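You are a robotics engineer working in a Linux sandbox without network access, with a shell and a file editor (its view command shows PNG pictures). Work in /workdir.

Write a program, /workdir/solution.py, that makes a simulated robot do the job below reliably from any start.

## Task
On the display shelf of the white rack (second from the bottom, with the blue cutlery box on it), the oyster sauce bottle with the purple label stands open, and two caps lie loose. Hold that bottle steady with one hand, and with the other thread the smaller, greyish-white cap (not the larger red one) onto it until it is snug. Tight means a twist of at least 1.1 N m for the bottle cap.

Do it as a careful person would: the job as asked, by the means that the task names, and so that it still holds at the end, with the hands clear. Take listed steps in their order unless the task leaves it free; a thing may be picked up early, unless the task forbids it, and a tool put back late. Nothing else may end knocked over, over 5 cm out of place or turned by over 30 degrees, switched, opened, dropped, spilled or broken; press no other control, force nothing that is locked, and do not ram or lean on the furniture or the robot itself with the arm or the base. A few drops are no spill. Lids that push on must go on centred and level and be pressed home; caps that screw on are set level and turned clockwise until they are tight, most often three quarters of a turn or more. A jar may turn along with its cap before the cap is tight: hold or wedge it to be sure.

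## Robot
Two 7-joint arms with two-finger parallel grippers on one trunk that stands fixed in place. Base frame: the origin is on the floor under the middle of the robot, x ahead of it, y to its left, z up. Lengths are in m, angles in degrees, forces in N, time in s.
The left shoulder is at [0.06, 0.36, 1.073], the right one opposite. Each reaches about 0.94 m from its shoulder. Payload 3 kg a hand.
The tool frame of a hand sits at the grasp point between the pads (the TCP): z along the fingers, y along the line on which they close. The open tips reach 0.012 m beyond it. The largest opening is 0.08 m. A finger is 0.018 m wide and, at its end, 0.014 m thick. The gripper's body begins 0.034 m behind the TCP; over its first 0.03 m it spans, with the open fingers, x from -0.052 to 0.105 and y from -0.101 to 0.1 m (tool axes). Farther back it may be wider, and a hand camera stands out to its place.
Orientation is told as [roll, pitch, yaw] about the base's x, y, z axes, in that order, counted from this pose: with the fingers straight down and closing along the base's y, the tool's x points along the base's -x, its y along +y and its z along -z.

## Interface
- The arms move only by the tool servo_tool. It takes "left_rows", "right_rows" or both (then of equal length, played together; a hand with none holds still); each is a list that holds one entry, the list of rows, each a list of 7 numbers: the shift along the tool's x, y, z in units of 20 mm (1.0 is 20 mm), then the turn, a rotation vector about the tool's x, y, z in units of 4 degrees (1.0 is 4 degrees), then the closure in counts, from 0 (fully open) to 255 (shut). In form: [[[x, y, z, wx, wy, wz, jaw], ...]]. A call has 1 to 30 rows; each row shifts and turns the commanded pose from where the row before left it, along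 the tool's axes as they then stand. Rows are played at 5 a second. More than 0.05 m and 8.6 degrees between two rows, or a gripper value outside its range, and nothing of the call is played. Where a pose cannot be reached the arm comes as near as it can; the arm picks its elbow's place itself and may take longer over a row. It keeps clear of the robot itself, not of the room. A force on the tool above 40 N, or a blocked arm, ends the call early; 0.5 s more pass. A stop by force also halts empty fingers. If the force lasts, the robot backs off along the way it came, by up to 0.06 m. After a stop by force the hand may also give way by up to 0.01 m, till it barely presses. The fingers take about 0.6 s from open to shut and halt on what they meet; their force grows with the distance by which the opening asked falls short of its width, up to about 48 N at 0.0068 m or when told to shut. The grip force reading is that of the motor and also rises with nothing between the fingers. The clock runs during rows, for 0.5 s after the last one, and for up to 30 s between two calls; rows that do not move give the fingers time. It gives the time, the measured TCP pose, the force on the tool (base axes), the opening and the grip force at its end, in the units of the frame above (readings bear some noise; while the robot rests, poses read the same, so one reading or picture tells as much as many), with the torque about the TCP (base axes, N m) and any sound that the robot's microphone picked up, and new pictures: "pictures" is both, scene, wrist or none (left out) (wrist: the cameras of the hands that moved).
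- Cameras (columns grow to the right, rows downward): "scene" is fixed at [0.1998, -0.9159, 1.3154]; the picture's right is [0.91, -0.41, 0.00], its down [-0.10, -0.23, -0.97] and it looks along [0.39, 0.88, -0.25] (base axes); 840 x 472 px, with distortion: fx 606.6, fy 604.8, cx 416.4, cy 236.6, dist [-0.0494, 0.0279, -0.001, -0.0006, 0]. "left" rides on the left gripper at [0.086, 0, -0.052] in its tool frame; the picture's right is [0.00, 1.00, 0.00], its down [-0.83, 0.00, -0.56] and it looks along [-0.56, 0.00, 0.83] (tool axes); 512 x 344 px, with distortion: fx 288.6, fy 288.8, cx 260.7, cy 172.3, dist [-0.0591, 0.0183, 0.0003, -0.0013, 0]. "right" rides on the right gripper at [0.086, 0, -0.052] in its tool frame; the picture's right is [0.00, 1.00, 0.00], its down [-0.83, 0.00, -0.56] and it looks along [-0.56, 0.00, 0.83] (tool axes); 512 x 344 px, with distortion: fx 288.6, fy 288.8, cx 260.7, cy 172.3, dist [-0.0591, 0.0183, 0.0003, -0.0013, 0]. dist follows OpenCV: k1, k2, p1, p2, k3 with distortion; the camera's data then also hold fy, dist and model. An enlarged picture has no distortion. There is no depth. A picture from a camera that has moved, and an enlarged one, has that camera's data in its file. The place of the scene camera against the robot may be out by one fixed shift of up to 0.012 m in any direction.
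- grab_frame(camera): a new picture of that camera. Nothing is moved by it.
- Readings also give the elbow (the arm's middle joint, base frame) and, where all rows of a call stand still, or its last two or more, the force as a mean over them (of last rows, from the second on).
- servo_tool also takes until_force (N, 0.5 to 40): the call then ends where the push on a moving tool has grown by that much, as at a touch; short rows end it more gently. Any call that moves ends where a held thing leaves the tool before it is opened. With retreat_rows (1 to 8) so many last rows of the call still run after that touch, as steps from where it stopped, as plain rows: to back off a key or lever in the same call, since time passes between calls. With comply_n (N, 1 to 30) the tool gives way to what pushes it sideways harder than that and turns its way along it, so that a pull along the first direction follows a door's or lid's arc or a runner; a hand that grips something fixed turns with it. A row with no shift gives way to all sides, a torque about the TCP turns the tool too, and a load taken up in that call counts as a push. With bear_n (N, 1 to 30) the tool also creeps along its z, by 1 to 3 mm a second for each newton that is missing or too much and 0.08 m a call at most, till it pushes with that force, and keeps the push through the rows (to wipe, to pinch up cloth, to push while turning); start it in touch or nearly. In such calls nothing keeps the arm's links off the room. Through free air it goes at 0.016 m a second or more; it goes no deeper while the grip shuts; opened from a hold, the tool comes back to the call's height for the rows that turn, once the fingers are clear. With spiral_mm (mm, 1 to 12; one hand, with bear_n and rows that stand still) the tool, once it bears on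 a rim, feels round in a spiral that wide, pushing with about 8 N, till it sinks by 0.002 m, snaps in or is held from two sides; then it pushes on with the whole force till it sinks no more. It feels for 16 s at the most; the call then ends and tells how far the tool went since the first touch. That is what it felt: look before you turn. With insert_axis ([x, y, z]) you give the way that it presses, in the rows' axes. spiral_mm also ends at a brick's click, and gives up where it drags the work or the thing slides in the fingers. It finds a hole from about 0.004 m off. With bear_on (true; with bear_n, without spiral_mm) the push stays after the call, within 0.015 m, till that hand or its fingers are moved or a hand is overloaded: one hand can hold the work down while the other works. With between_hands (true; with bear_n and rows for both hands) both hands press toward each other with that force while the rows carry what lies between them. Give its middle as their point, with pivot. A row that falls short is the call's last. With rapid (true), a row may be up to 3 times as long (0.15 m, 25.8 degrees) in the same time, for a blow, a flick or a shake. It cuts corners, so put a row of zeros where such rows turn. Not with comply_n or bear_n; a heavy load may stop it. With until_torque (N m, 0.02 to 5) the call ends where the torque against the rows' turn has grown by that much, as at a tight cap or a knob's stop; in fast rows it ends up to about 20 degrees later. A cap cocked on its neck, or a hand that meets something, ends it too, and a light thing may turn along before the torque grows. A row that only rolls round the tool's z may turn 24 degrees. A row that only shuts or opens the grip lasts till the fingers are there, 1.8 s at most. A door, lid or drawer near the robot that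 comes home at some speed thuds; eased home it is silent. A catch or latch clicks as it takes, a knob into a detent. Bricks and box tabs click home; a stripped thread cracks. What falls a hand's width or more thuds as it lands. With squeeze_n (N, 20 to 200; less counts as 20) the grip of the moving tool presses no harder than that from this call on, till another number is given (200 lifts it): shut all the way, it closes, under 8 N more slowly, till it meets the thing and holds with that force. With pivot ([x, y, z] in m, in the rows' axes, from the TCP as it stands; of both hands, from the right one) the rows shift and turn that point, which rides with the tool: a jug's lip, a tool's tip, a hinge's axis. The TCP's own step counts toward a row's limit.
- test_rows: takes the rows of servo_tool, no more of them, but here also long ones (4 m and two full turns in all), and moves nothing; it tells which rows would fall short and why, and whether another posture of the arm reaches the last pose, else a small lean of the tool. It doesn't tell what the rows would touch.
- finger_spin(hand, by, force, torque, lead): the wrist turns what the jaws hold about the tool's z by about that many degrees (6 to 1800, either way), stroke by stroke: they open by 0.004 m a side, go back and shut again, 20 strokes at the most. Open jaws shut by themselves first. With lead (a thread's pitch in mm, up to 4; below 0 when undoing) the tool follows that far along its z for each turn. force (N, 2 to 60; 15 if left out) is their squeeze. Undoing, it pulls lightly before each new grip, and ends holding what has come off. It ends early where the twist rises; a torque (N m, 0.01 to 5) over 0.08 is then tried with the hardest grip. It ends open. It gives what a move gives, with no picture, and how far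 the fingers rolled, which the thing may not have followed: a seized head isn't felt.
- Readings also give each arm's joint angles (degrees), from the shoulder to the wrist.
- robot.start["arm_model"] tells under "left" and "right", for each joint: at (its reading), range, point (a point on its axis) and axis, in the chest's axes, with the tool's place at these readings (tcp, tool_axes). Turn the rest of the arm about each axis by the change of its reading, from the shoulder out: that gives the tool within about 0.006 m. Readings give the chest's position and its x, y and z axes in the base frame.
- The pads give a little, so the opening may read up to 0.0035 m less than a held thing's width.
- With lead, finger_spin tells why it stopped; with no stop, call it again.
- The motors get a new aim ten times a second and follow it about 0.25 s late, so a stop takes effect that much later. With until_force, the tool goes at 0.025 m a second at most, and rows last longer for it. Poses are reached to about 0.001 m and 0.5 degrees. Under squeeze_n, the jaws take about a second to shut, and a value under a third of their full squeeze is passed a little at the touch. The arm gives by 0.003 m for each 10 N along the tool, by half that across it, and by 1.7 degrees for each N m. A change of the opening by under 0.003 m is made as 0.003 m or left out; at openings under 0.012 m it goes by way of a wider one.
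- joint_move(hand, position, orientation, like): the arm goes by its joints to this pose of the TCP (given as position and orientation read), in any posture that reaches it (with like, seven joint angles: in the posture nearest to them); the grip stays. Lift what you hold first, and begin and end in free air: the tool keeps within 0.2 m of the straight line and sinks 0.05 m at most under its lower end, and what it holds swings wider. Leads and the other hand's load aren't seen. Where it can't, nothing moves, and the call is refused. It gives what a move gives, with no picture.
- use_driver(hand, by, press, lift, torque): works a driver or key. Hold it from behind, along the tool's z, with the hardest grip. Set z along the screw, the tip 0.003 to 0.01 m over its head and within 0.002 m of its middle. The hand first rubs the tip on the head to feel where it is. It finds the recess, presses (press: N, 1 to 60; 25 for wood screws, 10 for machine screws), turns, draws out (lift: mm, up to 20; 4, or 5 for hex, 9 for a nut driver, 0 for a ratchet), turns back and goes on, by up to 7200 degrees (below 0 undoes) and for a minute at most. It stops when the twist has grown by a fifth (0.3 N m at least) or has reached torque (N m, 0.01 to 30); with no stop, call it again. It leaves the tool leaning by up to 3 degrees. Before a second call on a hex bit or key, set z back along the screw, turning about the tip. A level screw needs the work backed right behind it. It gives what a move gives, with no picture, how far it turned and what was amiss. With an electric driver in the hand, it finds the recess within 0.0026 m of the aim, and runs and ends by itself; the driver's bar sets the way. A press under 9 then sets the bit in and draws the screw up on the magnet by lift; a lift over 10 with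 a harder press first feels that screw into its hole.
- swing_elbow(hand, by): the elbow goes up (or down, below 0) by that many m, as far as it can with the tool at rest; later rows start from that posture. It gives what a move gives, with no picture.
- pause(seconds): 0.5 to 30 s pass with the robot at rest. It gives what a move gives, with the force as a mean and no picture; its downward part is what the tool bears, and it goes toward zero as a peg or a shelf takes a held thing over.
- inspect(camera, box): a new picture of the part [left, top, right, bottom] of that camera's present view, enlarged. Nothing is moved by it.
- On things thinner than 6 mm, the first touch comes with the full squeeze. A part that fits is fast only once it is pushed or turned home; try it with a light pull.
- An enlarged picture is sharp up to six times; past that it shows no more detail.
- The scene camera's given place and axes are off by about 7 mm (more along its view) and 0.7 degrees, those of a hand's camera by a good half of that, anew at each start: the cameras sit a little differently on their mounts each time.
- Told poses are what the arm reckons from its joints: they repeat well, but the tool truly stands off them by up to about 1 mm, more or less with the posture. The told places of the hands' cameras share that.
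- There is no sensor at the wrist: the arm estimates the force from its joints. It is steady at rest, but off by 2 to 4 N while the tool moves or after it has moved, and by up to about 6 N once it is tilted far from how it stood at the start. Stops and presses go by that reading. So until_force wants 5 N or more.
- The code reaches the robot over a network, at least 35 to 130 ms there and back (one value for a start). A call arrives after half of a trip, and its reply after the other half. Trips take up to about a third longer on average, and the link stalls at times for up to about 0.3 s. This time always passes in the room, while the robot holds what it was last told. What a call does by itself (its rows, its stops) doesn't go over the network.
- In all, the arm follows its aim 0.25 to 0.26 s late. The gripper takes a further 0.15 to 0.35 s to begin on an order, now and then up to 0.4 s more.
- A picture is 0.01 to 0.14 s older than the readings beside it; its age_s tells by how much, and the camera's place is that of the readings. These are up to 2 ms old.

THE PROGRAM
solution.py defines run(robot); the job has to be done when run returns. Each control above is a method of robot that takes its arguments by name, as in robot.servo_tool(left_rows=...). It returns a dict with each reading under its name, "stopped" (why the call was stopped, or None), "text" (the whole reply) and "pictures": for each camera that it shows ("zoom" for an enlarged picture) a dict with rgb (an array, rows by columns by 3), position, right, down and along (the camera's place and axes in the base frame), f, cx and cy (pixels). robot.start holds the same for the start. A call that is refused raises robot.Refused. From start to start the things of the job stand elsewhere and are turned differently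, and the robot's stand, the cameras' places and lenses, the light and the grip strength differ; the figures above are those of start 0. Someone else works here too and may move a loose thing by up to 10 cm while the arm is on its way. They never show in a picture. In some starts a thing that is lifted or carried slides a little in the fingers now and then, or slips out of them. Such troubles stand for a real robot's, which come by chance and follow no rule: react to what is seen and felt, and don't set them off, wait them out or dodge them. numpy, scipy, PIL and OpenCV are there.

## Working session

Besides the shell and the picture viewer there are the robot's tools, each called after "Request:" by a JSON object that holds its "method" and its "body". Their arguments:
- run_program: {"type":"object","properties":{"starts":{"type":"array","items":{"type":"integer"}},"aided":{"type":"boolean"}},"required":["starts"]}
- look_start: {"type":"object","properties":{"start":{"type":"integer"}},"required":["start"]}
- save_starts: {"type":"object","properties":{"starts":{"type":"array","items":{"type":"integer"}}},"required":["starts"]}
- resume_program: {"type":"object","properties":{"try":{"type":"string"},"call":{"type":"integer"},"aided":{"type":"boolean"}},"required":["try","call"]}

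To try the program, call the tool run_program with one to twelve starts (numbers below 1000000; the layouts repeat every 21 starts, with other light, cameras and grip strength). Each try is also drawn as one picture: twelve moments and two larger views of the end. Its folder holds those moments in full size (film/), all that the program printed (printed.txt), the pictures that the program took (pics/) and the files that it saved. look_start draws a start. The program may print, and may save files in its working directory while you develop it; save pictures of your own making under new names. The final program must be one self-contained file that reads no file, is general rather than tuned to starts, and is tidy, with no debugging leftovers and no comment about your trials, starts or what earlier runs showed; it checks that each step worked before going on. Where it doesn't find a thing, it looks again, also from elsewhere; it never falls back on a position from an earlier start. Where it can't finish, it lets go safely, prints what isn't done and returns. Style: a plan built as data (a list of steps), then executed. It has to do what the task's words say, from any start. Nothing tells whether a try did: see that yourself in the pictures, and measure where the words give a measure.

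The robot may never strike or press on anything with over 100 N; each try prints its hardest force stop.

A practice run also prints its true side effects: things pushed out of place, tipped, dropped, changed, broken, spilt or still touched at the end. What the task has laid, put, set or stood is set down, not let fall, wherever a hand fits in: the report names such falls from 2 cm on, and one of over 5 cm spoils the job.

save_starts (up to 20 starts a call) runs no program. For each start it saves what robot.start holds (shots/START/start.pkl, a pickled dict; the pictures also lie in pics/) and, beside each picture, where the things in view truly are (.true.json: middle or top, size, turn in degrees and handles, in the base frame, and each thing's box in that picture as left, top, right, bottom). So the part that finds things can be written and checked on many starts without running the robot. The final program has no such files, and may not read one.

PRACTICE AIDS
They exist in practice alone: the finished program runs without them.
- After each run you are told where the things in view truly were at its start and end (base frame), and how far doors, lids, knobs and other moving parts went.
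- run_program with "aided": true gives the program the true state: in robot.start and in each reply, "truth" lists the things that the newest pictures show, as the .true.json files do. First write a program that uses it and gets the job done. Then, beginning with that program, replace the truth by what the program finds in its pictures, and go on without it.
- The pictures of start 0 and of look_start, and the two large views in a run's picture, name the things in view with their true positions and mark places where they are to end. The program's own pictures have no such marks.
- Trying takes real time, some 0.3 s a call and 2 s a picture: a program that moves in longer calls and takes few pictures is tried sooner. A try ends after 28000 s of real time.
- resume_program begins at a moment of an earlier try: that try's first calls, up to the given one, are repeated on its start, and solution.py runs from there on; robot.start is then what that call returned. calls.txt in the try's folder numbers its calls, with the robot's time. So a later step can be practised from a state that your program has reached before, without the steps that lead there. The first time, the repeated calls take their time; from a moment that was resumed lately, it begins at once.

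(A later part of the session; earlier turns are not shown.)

View /workdir/dev/m.png

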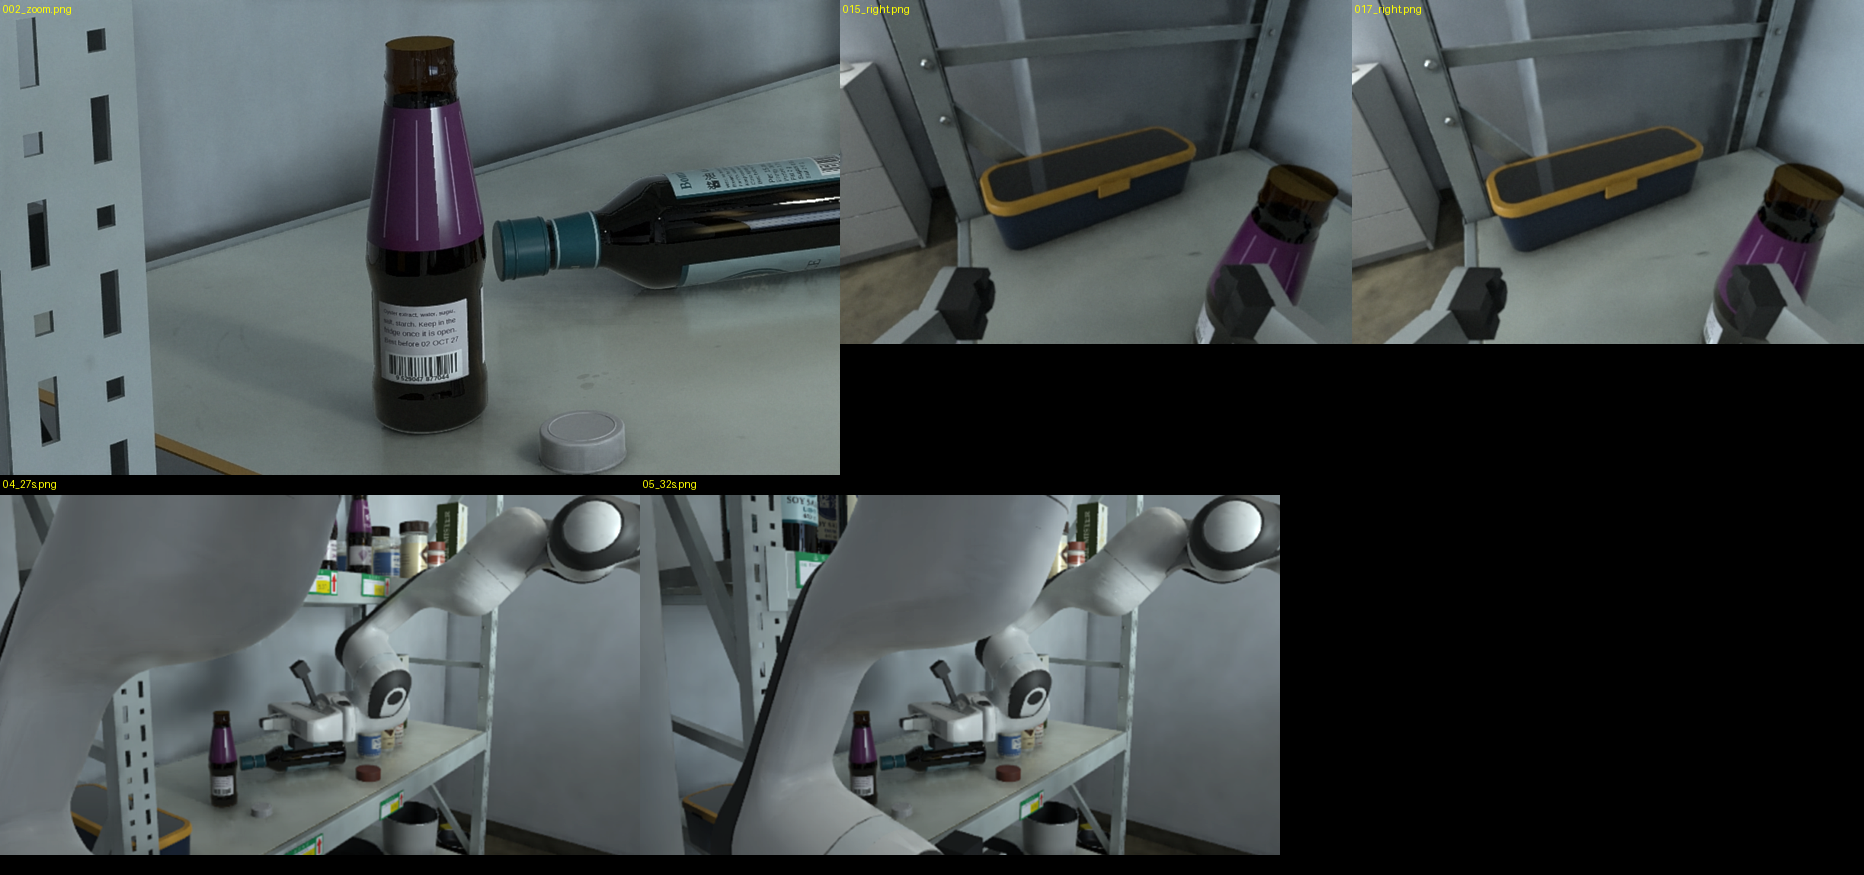

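```bash
cd /workdir && ls . src dev runs && cat src/a_geom.py
```

```text
.:
dev
pics
runs
shots
solution.py
src
start0

dev:
exp1.py
exp_common.py
kin.py
known.py
layouts.json
load.py
m.png
m.py
mk.sh
mont.py
mont2.py
ns.py
ns2.py
ortho.png
ortho.py
ortho_p.py
racks.py
scene_0.png
scene_12.png
scene_16.png
scene_20.png
scene_4.png
scene_8.png
sph.py
tdeep.py
tplan.py
wrist_0.png
wrist_14.png
wrist_7.png

runs:
003_start0
004_start0
005_start0
006_start5

src:
a_geom.py
b_plan.py
d_move.py
"""Screws the small grey cap onto the open oyster sauce bottle on the display shelf.

The shelf above leaves no room for an upright hand over the bottle. So one hand (the
worker) brings the bottle out by its neck and gives it to the other (the holder), which
holds it steady while the worker fetches the cap and screws it on. Then the worker takes
the bottle back and stands it where it stood.
"""
from types import SimpleNamespace

import cv2
import numpy as np
from scipy import ndimage, optimize
from scipy.spatial.transform import Rotation

# ---------------------------------------------------------------- sizes (m)
SHELF_Z = 0.800          # top of the display shelf
BEAM_FOOT_Z = 0.750      # lower edge of its front beam
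CEILING_Z = 1.186        # lower edge of the next shelf
BAY_WIDTH = 1.12         # between the front posts
BAY_DEPTH = 0.49
BOTTLE_HEIGHT = 0.181
NECK_GRIP = 0.170        # heights on the bottle at which the hands take it
BODY_GRIP = 0.060
CAP_RADIUS, CAP_HEIGHT = 0.019, 0.014
PAD_AHEAD = 0.003        # the middle of the pads lies this far beyond the TCP
FULL_GAP = 0.08

X, Y, UP = np.eye(3)
OTHER = {"left": "right", "right": "left"}


class Trouble(Exception):
    """A step did not work and cannot be made good."""


# ---------------------------------------------------------------- poses
def turn(axis, degrees):
    """Rotation matrices about x, y or z (axis 0, 1 or 2) for an array of angles."""
    angle = np.radians(degrees)
    i, j = (axis + 1) % 3, (axis + 2) % 3
    out = np.zeros(np.shape(angle) + (3, 3))
    out[..., axis, axis] = 1
    out[..., i, i] = out[..., j, j] = np.cos(angle)
    out[..., j, i] = np.sin(angle)
    out[..., i, j] = -out[..., j, i]
    return out


def apply(rot, vec):
    return (rot @ np.asarray(vec, float)[..., None])[..., 0]


def transposed(rot):
    return np.swapaxes(rot, -1, -2)


def unit(vec):
    return vec / np.linalg.norm(vec, axis=-1, keepdims=True)


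def wrap(degrees):
    return (degrees + 180) % 360 - 180


def rotvec(rot):
    return Rotation.from_matrix(rot.reshape(-1, 3, 3)).as_rotvec().reshape(rot.shape[:-1])


def from_rotvec(vec):
    return Rotation.from_rotvec(vec.reshape(-1, 3)).as_matrix().reshape(vec.shape + (3,))


def heading_of(yaw):
    return turn(2, yaw)[..., 0]


def bearing(vec):
    return np.degrees(np.arctan2(vec[..., 1], vec[..., 0]))


def aimed(yaw, dip):
    """Tool axes with the fingers pointing along yaw and dip degrees down, camera on top."""
    return turn(2, yaw) @ turn(1, dip) @ np.array([[0.0, 0, 1], [0, -1, 0], [1, 0, 0]])


FINGERS_DOWN = np.diag([-1.0, 1, -1])


def axes_of(orientation):
    roll, pitch, yaw = orientation
    return turn(2, yaw) @ turn(1, pitch) @ turn(0, roll) @ FINGERS_DOWN


def orientation_of(axes):
    rot = axes @ FINGERS_DOWN
    yaw = bearing(rot[:, 0]) if np.hypot(rot[0, 0], rot[1, 0]) > 1e-6 else 0.0
    rest = turn(2, -yaw) @ rot
    roll, pitch = np.degrees([np.arctan2(-rest[1, 2], rest[1, 1]), np.arctan2(-rest[2, 0], rest[0, 0])])
    return [float(roll), float(pitch), float(yaw)]


def sweep(poses, step=0.02, swing=5.0):
    """Poses (place, axes) in small steps along straight legs; the first pose is left out."""
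    out = []
    for (p0, r0), (p1, r1) in zip(poses, poses[1:]):
        spin = rotvec(transposed(r0) @ r1)
        size = max(np.linalg.norm(p1 - p0, axis=-1).max() / step,
                   np.degrees(np.linalg.norm(spin, axis=-1).max()) / swing)
        count = max(1, int(np.ceil(size)))
        out += [(p0 + (p1 - p0) * t, r0 @ from_rotvec(spin * t)) for t in np.arange(1, count + 1) / count]
    return out


# ---------------------------------------------------------------- the arms
UPPER_ARM = np.array([0.0825, 0, 0.316])
FOREARM = np.array([-0.0825, 0, 0.384])
WRIST_OFFSET, HAND_LENGTH = 0.088, 0.207
STRAIGHT_ELBOW = np.degrees(np.arctan(0.0825 / 0.316) + np.arctan(0.0825 / 0.384))

# Balls that cover the right arm, as link, x, y, z, radius; the left arm is its mirror image.
BALLS = np.array(
    [(1, 0, 0, 0, .07), (1, 0, -.07, 0, .062), (1, 0, 0, .08, .062), (1, 0, 0, .16, .06),
     (2, -.0825, 0, -.09, .06), (2, -.04, -.03, -.04, .06), (2, 0, -.06, 0, .06),
     (3, 0, 0, 0, .058), (3, 0, .06, 0, .06), (3, -.05, .03, .05, .06), (3, -.0825, 0, .1, .06),
     (4, 0, 0, -.22, .06), (4, 0, -.04, -.17, .05), (4, 0, -.08, -.12, .038), (4, 0, -.09, -.07, .042),
     (4, 0, -.08, 0, .054), (4, 0, -.03, 0, .054),
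     (5, 0, 0, 0, .056), (5, -.045, 0, -.01, .05), (5, -.088, 0, -.04, .052), (5, -.088, 0, .02, .048),
     (6, 0, 0, -.135, .048), (6, 0, -.062, -.125, .028), (6, 0, .065, -.115, .022),
     (6, .098, 0, -.069, .026), (6, .06, 0, -.09, .014), (6, -.036, 0, -.056, .021)]
    + [(6, 0, y, z, .026) for y in np.linspace(-.079, .079, 6) for z in (-.058, -.08)]
    + [(6, 0, y, -.018, .012) for y in (-.052, .052)])
BALL_LINK, BALL_RADIUS = BALLS[:, 0].astype(int), BALLS[:, 4]
BALL_SLACK = np.where(BALL_LINK == 6, 0.008, 0.0)   # the hand's way is known better than the arm's


class Arm:
    """Kinematics of one arm. Postures are arrays of seven joint readings in degrees."""

    def __init__(self, hand, start):
        model = start["arm_model"][hand]
        self.hand = hand
        self.mirror = 1 if hand == "right" else -1
        self.shoulder = np.array(start["chest position"]) + model["point"][0]
        self.low, self.high = np.array(model["range"]).T

    def links(self, q):
        """Origins and axes of the seven links; the last is the tool."""
        q = np.asarray(q, float)
        rots = []
        for k in range(7):
            joint = turn(1, q[..., k]) if k % 2 else turn(2, self.mirror * q[..., k])
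            rots.append(rots[-1] @ joint if rots else joint)
        elbow = self.shoulder + rots[2] @ UPPER_ARM
        wrist = elbow + rots[3] @ FOREARM
        tcp = wrist - WRIST_OFFSET * rots[5][..., 0] + HAND_LENGTH * rots[6][..., 2]
        shoulder = np.broadcast_to(self.shoulder, elbow.shape)
        return np.stack([shoulder, shoulder, elbow, elbow, wrist, wrist, tcp], -2), np.stack(rots, -3)

    def tool(self, q):
        origins, rots = self.links(q)
        return origins[..., 6, :], rots[..., 6, :, :]

    def balls(self, q):
        origins, rots = self.links(q)
        return origins[..., BALL_LINK, :] + apply(rots[..., BALL_LINK, :, :], BALLS[:, 1:4] * [1, self.mirror, 1])

    def postures(self, places, axes, spacing=10.0):
        """All postures for these tool poses, and for each the number of its pose."""
        last = np.arange(self.low[6] + 4, self.high[6], spacing)
        which = np.repeat(np.arange(len(places)), len(last))
        q7 = np.tile(last, len(places))
        r6 = axes[which] @ turn(2, -self.mirror * q7)
        wrist = places[which] - HAND_LENGTH * r6[..., 2] + WRIST_OFFSET * r6[..., 0]
        back = apply(transposed(r6), self.shoulder - wrist)
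        a, b = np.linalg.norm(UPPER_ARM), np.linalg.norm(FOREARM)
        found = []
        with np.errstate(invalid="ignore"):
            q4 = STRAIGHT_ELBOW + np.degrees(np.arccos(((back ** 2).sum(-1) - a * a - b * b) / (2 * a * b)))
            seen = -(turn(1, -q4) @ UPPER_ARM + FOREARM)
            spread = np.arccos(seen[:, 2] / np.hypot(back[:, 0], back[:, 2]))
            for wrist_side in (1, -1):
                q6 = wrap(np.degrees(np.arctan2(-back[:, 0], back[:, 2]) + wrist_side * spread) - 90) + 90
                q5 = wrap(np.where(seen[:, 0] < 0, 180, 0) - bearing(apply(turn(1, q6), back)))
                r3 = r6 @ turn(1, -q6) @ turn(2, -q5) @ turn(1, -q4)
                for side in (1, -1):
                    q1 = bearing(side * r3[:, :, 2])
                    q2 = side * np.degrees(np.arccos(r3[:, 2, 2]))
                    q3 = bearing(side * r3[:, 2, :] * [-1, 1, 1])
                    m = self.mirror
                    found.append(np.stack([m * q1, q2, m * q3, q4, m * q5, q6, q7], -1))
        q, which = np.concatenate(found), np.tile(which, 4)
        good = ((q > self.low) & (q < self.high)).all(-1)
        return q[good], which[good]

    def follow(self, q, poses):
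        """The postures that the servo goes through along these poses, and its worst miss."""
        q = np.array(q, float)
        trail, miss = [q], 0.0
        sign = np.where(np.arange(7) % 2, 1, self.mirror)[:, None]
        for place, axes in poses:
            for _ in range(3):
                origins, rots = self.links(q)
                tcp = origins[..., 6, :]
                error = np.concatenate([place - tcp, rotvec(axes @ transposed(rots[..., 6, :, :]))], -1)
                pins = np.stack([rots[..., k, :, 1 if k % 2 else 2] for k in range(7)], -2) * sign
                pivots = origins[..., [0, 0, 0, 3, 4, 4, 6], :]
                rates = np.concatenate([np.cross(pins, tcp[..., None, :] - pivots), pins], -1)
                push = np.linalg.solve(transposed(rates) @ rates + 1e-5 * np.eye(6), error[..., None])
                q = q + np.clip(np.degrees(rates @ push)[..., 0], -30, 30)
            miss = np.maximum(miss, np.linalg.norm(error, axis=-1))
            trail.append(q)
        return np.stack(trail, -2), miss

    def ease(self, q):
        """How far postures are from joint stops and full stretch: 1 is ample, 0 is at the limit."""
        stops = np.minimum(q - self.low, self.high - q).min(-1)
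        return np.minimum(stops / 14, (q[..., 3] - STRAIGHT_ELBOW) / 22)
```

```bash
cd /workdir && cat src/b_plan.py src/d_move.py
```

```text
# ---------------------------------------------------------------- the room
BOTTLE_BALLS = np.array([(.027, .03), (.06, .029), (.09, .028), (.12, .024), (.145, .021), (.168, .02)])
AMPLE = 0.04             # clearance that counts as ample
LEAST = 0.2              # lowest score of a way that may be taken


def corner_distance(a, b):
    """Signed distance from the region where both a and b are below zero."""
    return np.hypot(np.maximum(a, 0), np.maximum(b, 0)) + np.minimum(np.maximum(a, b), 0)


def bottle_balls(foot):
    return np.asarray(foot)[..., None, :] + BOTTLE_BALLS[:, :1] * UP, BOTTLE_BALLS[:, 1]


def bottle_points(foot):
    """Points round the bottle's foot and shoulder."""
    ring = 0.027 * heading_of(np.arange(0, 360, 45.0))
    return np.asarray(foot)[..., None, :] + np.concatenate([ring, ring + 0.08 * UP])


def joined(*groups):
    return np.concatenate([g[0] for g in groups]), np.concatenate([g[1] for g in groups])


def apart(centres, radii, group):
    """Clearance between balls (any leading axes) and one group of balls."""
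    others, sizes = group
    square = (centres ** 2).sum(-1)[..., None] + (others ** 2).sum(-1) - 2 * centres @ others.T
    return ((np.sqrt(np.maximum(square, 0)) - sizes).min(-1) - radii).min(-1)


class Rack:
    """The rack's frame: u runs into the shelf, v to the left from the inside of the left post."""

    CELL = 0.01
    GRID_LOW = np.array([-0.1, -BAY_WIDTH, SHELF_Z])
    GRID_SHAPE = (60, 112, 39)

    def __init__(self, yaw, front, left):
        self.yaw = yaw
        self.axes = turn(2, yaw)
        self.origin = self.axes @ [front, left, 0]
        self.clutter = np.ones(self.GRID_SHAPE)

    def local(self, points):
        return (points - self.origin) @ self.axes

    def world(self, points):
        return np.asarray(points, float) @ self.axes.T + self.origin

    def cells(self):
        return self.GRID_LOW + (np.stack(np.indices(self.GRID_SHAPE), -1) + 0.5) * self.CELL

    def fill(self, taken):
        self.clutter = (ndimage.distance_transform_edt(~taken) - 0.5) * self.CELL

    def sample(self, field, points):
        index = (self.local(points) - self.GRID_LOW) / self.CELL - 0.5
        return ndimage.map_coordinates(field, np.moveaxis(index, -1, 0)[:field.ndim], order=1, mode="nearest")

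    def from_clutter(self, points):
        return self.sample(self.clutter, points)

    def way_out(self, lift):
        """For each place on the shelf, how far a bottle lifted by so much has to go to leave it."""
        room = self.clutter[:, :, int(lift / self.CELL)]
        cost = self.CELL * np.where(room > 0.04, 1, np.where(room > 0.03, 2, 12))
        goal = self.cells()[:, :, 0, 0] < OVER_EDGE - 0.03
        left = np.where(goal, 0, 9.0)
        for _ in range(sum(left.shape)):
            straight = ndimage.minimum_filter(left, footprint=[[0, 1, 0], [1, 0, 1], [0, 1, 0]]) + cost
            left = np.minimum.reduce([left, straight, ndimage.minimum_filter(left, 3) + 1.41 * cost])
        return left

    def from_frame(self, points):
        """Distance from the rack, taken as a wall with one open bay, and from the robot's stand."""
        u, v, z = np.moveaxis(self.local(points), -1, 0)
        inside = np.minimum.reduce([z - SHELF_Z, CEILING_Z - z, -v, v + BAY_WIDTH])
        x, y = points[..., 0], points[..., 1]
        return np.minimum.reduce([corner_distance(-u, inside), BAY_DEPTH - u,
                                  corner_distance(x - 0.21, z - 0.74), corner_distance(x + 0.04, np.abs(y) - 0.13)])

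    def clearance(self, centres, radii):
        return (np.minimum(self.from_frame(centres), self.from_clutter(centres)) - radii).min(-1)


# ---------------------------------------------------------------- choosing the ways
STAND_OFF = 0.10         # a hand starts its straight run at the bottle from this far
ROLLS = [0]
OVER_EDGE = -0.04
LIFT, HIGH_LIFT = 0.012, 0.085   # the bottle is carried just over the shelf, or over low things on it
HOVER = 0.05             # height of the cap over the mouth before it is set on
CAP_GRIP_Z = SHELF_Z + 0.0145


def neck_pose(foot, yaw, dip, roll):
    axes = aimed(yaw, dip) @ turn(2, roll)
    return foot + NECK_GRIP * UP - PAD_AHEAD * axes[..., 2], axes


def backed(pose, by):
    """The pose drawn back level, against the way that its fingers point."""
    place, axes = pose
    return place - by * unit(axes[..., 2] * [1, 1, 0]), axes


def raised(pose, by):
    return pose[0] + np.asarray(by)[..., None] * UP, pose[1]


def best_few(scores, count, kinds=None):
    """The numbers of the best usable entries, at most two of each kind."""
    chosen, used = [], {}
    for i in np.argsort(-scores):
        if scores[i] < LEAST or len(chosen) == count:
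            break
        kind = i if kinds is None else kinds[i]
        if used.get(kind, 0) < 2:
            used[kind] = used.get(kind, 0) + 1
            chosen.append(i)
    return np.array(chosen, int)


def grid(*values):
    return [g.ravel() for g in np.meshgrid(*values, indexing="ij")]


class Planner:
    """Finds postures and ways that keep clear of the rack, the things on it and the other arm."""

    def __init__(self, arms, rack):
        self.arms, self.rack = arms, rack

    def body(self, hand, q):
        return self.arms[hand].balls(q), BALL_RADIUS

    def score(self, hand, q, avoid=None):
        """Scores of postures: 1 and more is ample room all round, 0 is touching or at a stop."""
        arm = self.arms[hand]
        centres = arm.balls(q)
        room = self.rack.clearance(centres[..., 4:, :], BALL_RADIUS[4:] - BALL_SLACK[4:])
        if avoid is not None:
            room = np.minimum(room, apart(centres, BALL_RADIUS, avoid))
        trunk = arm.shoulder + np.array([0, -0.12, -0.24])[:, None] * UP, np.array([0.11, 0.07, 0.09])
        room = np.minimum(room, apart(centres[..., 15:, :], BALL_RADIUS[15:], trunk))
        return np.minimum(room / AMPLE, arm.ease(q))

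    def run(self, hand, q, poses, avoid=None):
        """Follows poses from postures q; gives the postures on the way and the way's score."""
        trail, miss = self.arms[hand].follow(q, sweep(poses))
        scores = np.minimum(self.score(hand, trail, avoid), 1.5)
        haste = np.abs(np.diff(trail, axis=-2)).max((-1, -2))
        worst = np.minimum(scores.min(-1), (24 - haste) / 12)
        return trail, np.where(miss < 0.002, np.minimum(worst, 1) + 0.1 * scores.mean(-1), -1.0)

    def options(self, hand, pose, count, avoid=None, spacing=10.0):
        """The best postures for a row of poses, and the number of the pose of each."""
        q, which = self.arms[hand].postures(*pose, spacing)
        front = np.abs(q[:, 0]) < 115
        q, which = q[front], which[front]
        if len(q):
            keep = best_few(np.minimum(self.score(hand, q, avoid), 1.2) - 0.0005 * np.abs(q[:, 2]), count, which)
            q, which = q[keep], which[keep]
        return q, which

    def extend(self, hand, ways, feet, yaws, count, to_go=0.0):
        """Adds one leg to each way of carrying the bottle and keeps the best."""
        dips, rolls = np.array([(w.dip, w.roll) for w in ways]).T
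        starts = np.array([w.poses[-1][0] for w in ways]), np.array([w.poses[-1][1] for w in ways])
        ends = neck_pose(feet, yaws, dips, rolls)
        trail, scores = self.run(hand, [w.trail[-1] for w in ways], [starts, ends])
        passed = np.array([w.foot for w in ways])[:, None]
        passed = passed + (feet[:, None] - passed) * np.linspace(0, 1, 16)[1:, None]
        near = np.linalg.norm((passed - ways[0].home)[..., :2], axis=-1)
        room = self.rack.from_clutter(bottle_points(passed)).min(-1) + np.maximum(0, 0.04 - near)
        scores = np.minimum(scores, room.min(-1) / 0.025)
        scores = np.minimum([w.score for w in ways], scores - 2.5 * np.maximum(feet[:, 2] - SHELF_Z - LIFT, 0)
                            * (self.rack.local(feet)[:, 0] > -0.1))
        rank = 2 + np.minimum(scores, 0.9) + 0.15 * np.minimum(self.score(hand, trail[:, -1]), 1.5) - 1.5 * to_go
        keep = best_few(np.where(scores > LEAST, rank, 0), count, [w.kind for w in ways])
        return [SimpleNamespace(**{**vars(ways[i]), "score": scores[i], "foot": feet[i], "yaw": yaws[i],
                                   "poses": ways[i].poses + [(ends[0][i], ends[1][i])],
                                   "trail": np.concatenate([ways[i].trail, trail[i, 1:]])}) for i in keep]

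    def exits(self, hand, foot):
        """Ways to take the standing bottle by its neck and bring it upright over the shelf's edge."""
        arm, rack, rng = self.arms[hand], self.rack, np.random.default_rng(0)
        yaw, dip, roll = grid(bearing(foot - arm.shoulder) + np.arange(-36, 61, 6) * arm.mirror, [0, 10, 20, 30, 40], ROLLS)
        pose = neck_pose(foot, yaw, dip, roll)
        q, which = self.options(hand, pose, 260, spacing=6.0)
        ways = [SimpleNamespace(score=1.2, home=foot, foot=foot, yaw=yaw[n], dip=dip[n], roll=roll[n], kind=i,
                                poses=[(pose[0][n], pose[1][n])], trail=q[i][None]) for i, n in enumerate(which)]
        if not ways:
            return []
        ways = ways * 2
        lifts = np.repeat([LIFT, HIGH_LIFT], len(ways) // 2)
        yaws = np.array([w.yaw for w in ways])
        ways = self.extend(hand, ways, foot + lifts[:, None] * UP, yaws, len(ways))
        if ways:
            yaws = np.array([w.yaw for w in ways])
            ways = self.extend(hand, ways, np.array([w.foot for w in ways]) - 0.045 * heading_of(yaws), yaws, 200)
        fields = {lift: rack.way_out(lift) for lift in (LIFT, HIGH_LIFT)}
        out = []
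        for _ in range(7):
            out += [w for w in ways if rack.local(w.foot)[0] < OVER_EDGE]
            ways = [w for w in ways if rack.local(w.foot)[0] >= OVER_EDGE]
            if not ways:
                break
            ways = ways * (600 // len(ways))
            now = np.array([w.foot for w in ways])
            tries = now[:, None] + heading_of(rng.uniform(0, 360, (len(now), 6))) * rng.uniform(0.05, 0.17, (len(now), 6, 1))
            high = now[:, 2:] > SHELF_Z + 2 * LIFT
            left = np.where(high, rack.sample(fields[HIGH_LIFT], tries), rack.sample(fields[LIFT], tries))
            feet = tries[np.arange(len(now)), left.argmin(-1)]
            swing = np.linalg.norm(feet - now, axis=-1) * rng.uniform(-40, 300, len(now))
            ways = self.extend(hand, ways, feet, np.array([w.yaw for w in ways]) + arm.mirror * swing, 80,
                               left.min(-1))
        return sorted(out, key=lambda w: -min(w.score, 0.9) + 0.03 * len(w.poses))[:80]

    def carries(self, hand, exits, bench):
        """These ways, carried on till the bottle's foot is at the point bench; best first."""
        arm = self.arms[hand]
        n, swing = grid(np.arange(len(exits)), [10, 30, 50, 70])
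        yaws = bearing(bench - arm.shoulder) + arm.mirror * swing
        ways = self.extend(hand, [exits[i] for i in n], np.tile(bench, (len(n), 1)), yaws, 24)
        if not ways:
            return []
        end = np.array([w.poses[-1][0] for w in ways]), np.array([w.poses[-1][1] for w in ways])
        trail, scores = self.run(hand, [w.trail[-1] for w in ways], [end, backed(end, STAND_OFF)])
        for way, away, score in zip(ways, trail, scores):
            way.away, way.score = away, min(way.score, score)
        return sorted(ways, key=lambda w: -w.score)[:10]

    def holds(self, hand, bench):
        """Ways for a level hand to take the bottle's body at the bench, best first."""
        arm = self.arms[hand]
        yaw, roll = grid(bearing(bench - arm.shoulder) + arm.mirror * np.arange(10, 91, 10), [180])
        axes = aimed(yaw, 0 * yaw) @ turn(2, roll)
        place = bench + BODY_GRIP * UP - PAD_AHEAD * axes[..., 2]
        q, which = self.options(hand, (place, axes), 18)
        if not len(q):
            return []
        pose = place[which], axes[which]
        trail, scores = self.run(hand, q, [pose, backed(pose, STAND_OFF)])
        return [SimpleNamespace(score=scores[i], pose=(pose[0][i], pose[1][i]), q=q[i], away=trail[i], yaw=yaw[which[i]])
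                for i in best_few(scores, 6, which)]

    def screwing(self, hand, bench, avoid):
        """The best posture for an upright hand over the mouth, with room to turn all round."""
        yaw = np.arange(0, 360, 30.0)
        place = np.tile(bench + (BOTTLE_HEIGHT + HOVER) * UP, (len(yaw), 1))
        axes = aimed(yaw, 90 + 0 * yaw)
        q, which = self.options(hand, (place, axes), 24, avoid)
        if not len(q):
            return None
        trail, scores = self.run(hand, q, [(place[which], axes[which]), (place[which] - HOVER * UP, axes[which])], avoid)
        spun = np.repeat(trail[:, -1:], 12, 1)
        spun[..., 6] = np.linspace(-180, 90, 12)
        scores = np.minimum(scores, self.score(hand, spun, avoid).min(-1))
        scores = np.minimum(scores, 1) - 0.002 * np.abs(q[:, 2]) - 0.001 * np.abs(q[:, 6] + 45)
        i = scores.argmax()
        return SimpleNamespace(score=scores[i], q=q[i], pose=(place[which[i]], axes[which[i]])) if scores[i] > LEAST else None

    def cap_ways(self, hand, cap, dips, avoid=None):
        """Ways from outside the rack down to the cap, best first."""
        arm = self.arms[hand]
        toward = bearing(cap - arm.shoulder)
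        yaw, dip = grid(toward + (np.arange(0, 360, 20) if min(dips) == 90 else np.arange(-40, 41, 10)), dips)
        axes = aimed(yaw, dip)
        place = cap * [1, 1, 0] + CAP_GRIP_Z * UP - PAD_AHEAD * axes[..., 2] * [1, 1, 0]
        q, which = self.options(hand, (place, axes), 40, avoid)
        if not len(q):
            return []
        n, out_yaw = grid(np.arange(len(q)), np.array([0, 0.5, 1]) * wrap(toward - self.rack.yaw) + self.rack.yaw)
        grip = place[which[n]], axes[which[n]]
        over = raised(grip, 0.035)
        way = heading_of(out_yaw)
        outside = over[0] - way * ((self.rack.local(cap)[0] + 0.13) / (way @ self.rack.axes[:, 0]))[:, None], over[1]
        poses = [grip, over, outside, raised(outside, 0.08)]
        trail, scores = self.run(hand, q[n], poses, avoid)
        scores = scores - 0.004 * (90 - dip[which[n]])
        return [SimpleNamespace(score=scores[i], poses=[(p[i], r[i]) for p, r in poses], trail=trail[i], dip=dip[which[n[i]]])
                for i in best_few(scores, 4, n)]

    def any_cap_ways(self, hand, cap, avoid=None):
        upright = self.cap_ways(hand, cap, [90], avoid)
        return upright if upright and upright[0].score > 0.45 else self.cap_ways(hand, cap, [80, 70, 62], avoid) or upright

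    def benches(self, holder):
        """Places in the air before the rack where the bottle's foot might be held."""
        x, y, z = grid(np.arange(0.30, 0.61, 0.05), np.arange(-0.3, 0.31, 0.1), [0.84, 0.92])
        points = np.stack([x, y, z], -1)
        u = self.rack.local(points)[:, 0]
        reach = [np.linalg.norm((points - self.arms[h].shoulder)[:, :2], axis=-1) for h in (holder, OTHER[holder])]
        cost = np.abs(u + 0.2) + np.abs(reach[0] - 0.55) + np.abs(reach[1] - 0.6) + 0.3 * (z - SHELF_Z)
        return [points[i] for i in np.argsort(cost) if u[i] < -0.125]

    def teamwork(self, foot, cap):
        """Chooses the worker, the bench and the ways there."""
        best = None
        workers = []
        for hand in self.arms:
            caps = self.any_cap_ways(hand, cap)
            exits = self.exits(hand, foot) if caps else []
            if exits:
                ease = min(max(w.score for w in exits), caps[0].score, 1.0)
                workers.append((ease + 0.2 * (caps[0].dip == 90), hand, exits, ease))
        for _, hand, exits, ease in sorted(workers, key=lambda w: -w[0]):
            for bench in self.benches(OTHER[hand])[:14]:
                if best and best.score > min(0.75, 0.85 * ease):
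                    break
                team = self.team_at(hand, exits, cap, bench, best.score if best else LEAST)
                best = team or best
        return best

    def team_at(self, worker, exits, cap, bench, to_beat):
        holder = OTHER[worker]
        holds = [h for h in self.holds(holder, bench) if h.score > to_beat]
        carries = [c for c in self.carries(worker, exits, bench) if c.score > to_beat] if holds else []
        pairs = []
        for hold in holds:
            waiting, holding = self.body(holder, hold.away[-1]), self.body(holder, hold.q)
            for carry in carries:
                room = min(apart(*self.body(worker, carry.trail), waiting).min(),
                           apart(*self.body(worker, carry.away), holding).min())
                pairs.append((min(hold.score, carry.score, room / AMPLE), hold, carry))
        tried, best = [], None
        for score, hold, carry in sorted(pairs, key=lambda p: -p[0]):
            if score <= to_beat or len(tried) == 2 or any(hold is h for h in tried):
                continue
            tried.append(hold)
            holding = self.body(holder, hold.q)
            screw = self.screwing(worker, bench, holding)
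            caps = self.any_cap_ways(worker, cap, joined(holding, bottle_balls(bench))) if screw else []
            if caps and min(screw.score + 0.1, caps[0].score) > to_beat:
                to_beat = min(score, screw.score + 0.1, caps[0].score)
                best = SimpleNamespace(score=to_beat, worker=worker, holder=holder, bench=bench,
                                       hold=hold, carry=carry, screw=screw, cap=caps[0])
        return best

    def route(self, hand, start, goal, avoid):
        """Postures from start to goal with straight, clear legs in joint space between them."""
        arm = self.arms[hand]
        need = 0.9 * min(0.9, self.score(hand, np.array([start, goal]), avoid).min())

        def clear(a, b):
            share = np.linspace(0, 1, int(np.abs(b - a).max() / 4) + 2)[:, None]
            return self.score(hand, a + (b - a) * share, avoid).min() >= min(need, need / 0.81)

        if clear(start, goal):
            return [start, goal]
        rng = np.random.default_rng(0)
        trees = [[(start, None)], [(goal, None)]]
        for attempt in range(3000):
            mine, theirs = trees[attempt % 2], trees[1 - attempt % 2]
            aim = start + (goal - start) * rng.random(7) + rng.normal(0, 15 + attempt / 30, 7)
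            aim = np.clip(aim, arm.low + 15, arm.high - 15)
            near = min(mine, key=lambda node: np.abs(node[0] - aim).sum())
            new = near[0] + (aim - near[0]) * min(1, 40 / np.abs(aim - near[0]).max())
            if not clear(near[0], new):
                continue
            mine.append((new, near))
            meet = min(theirs, key=lambda node: np.abs(node[0] - new).sum())
            if clear(new, meet[0]):
                halves = []
                for node in ((mine[-1], meet) if attempt % 2 == 0 else (meet, mine[-1])):
                    halves.append([])
                    while node:
                        halves[-1].append(node[0])
                        node = node[1]
                path, short = halves[0][::-1] + halves[1], [start]
                while len(path) > 1:
                    path = path[next(k for k in range(len(path) - 1, 0, -1) if k == 1 or clear(path[0], path[k])):]
                    short.append(path[0])
                return short
        return None


# ---------------------------------------------------------------- driving the robot
class Hands:
    """The robot's controls, with the newest readings and each gripper's present order."""

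    def __init__(self, robot):
        self.robot = robot
        self.now = dict(robot.start)
        self.jaw = {"left": 0, "right": 0}

    def call(self, control, **arguments):
        reply = getattr(self.robot, control)(**arguments)
        self.now.update(reply)
        return reply

    def pose(self, hand):
        return np.array(self.now[hand + "_position"]), axes_of(self.now[hand + "_orientation"])

    def posture(self, hand):
        return np.array(self.now[hand + "_joint angles"])

    def gap(self, hand):
        return self.now[hand + "_finger_gap"]

    def force(self, hand):
        return np.array(self.now[hand + "_contact_force"])

    def play(self, hand, rows, **options):
        rows = [[float(value) for value in row] + [self.jaw[hand]] for row in rows]
        return self.call("servo_tool", **{hand + "_rows": [rows]}, **options)

    def move(self, hand, poses, step=0.02, swing=5.0, **options):
        """Moves the tool through poses in straight legs; tells why it was stopped, if it was."""
        trail = [self.pose(hand)]
        trail += sweep(trail + list(poses), step, swing)
        rows = [np.concatenate([r0.T @ (p1 - p0) / 0.02, np.degrees(rotvec(r0.T @ r1)) / 4])
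                for (p0, r0), (p1, r1) in zip(trail, trail[1:])]
        for first in range(0, len(rows), 30):
            stopped = self.play(hand, rows[first:first + 30], **options)["stopped"]
            if stopped:
                return stopped
        return None

    def rest(self, hand, rows=2, **options):
        return self.play(hand, np.zeros((rows, 6)), **options)

    def open(self, hand, gap=FULL_GAP):
        self.jaw[hand] = int(round(255 * (1 - gap / FULL_GAP)))
        self.rest(hand, 3)

    def shut(self, hand, squeeze=200):
        self.jaw[hand] = 255
        self.rest(hand, 5, squeeze_n=squeeze)
        return self.gap(hand)

    def jump(self, arm, q):
        """Goes by the joints to posture q, in short legs so that the way stays as planned."""
        start = self.posture(arm.hand)
        count = int(np.abs(q - start).max() / 50) + 1
        for k in range(1, count + 1):
            like = start + (q - start) * k / count
            place, axes = arm.tool(like)
            reply = self.call("joint_move", hand=arm.hand, position=place.tolist(),
                              orientation=orientation_of(axes), like=like.tolist())
            if reply["stopped"]:
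                return reply["stopped"]
        return None
```

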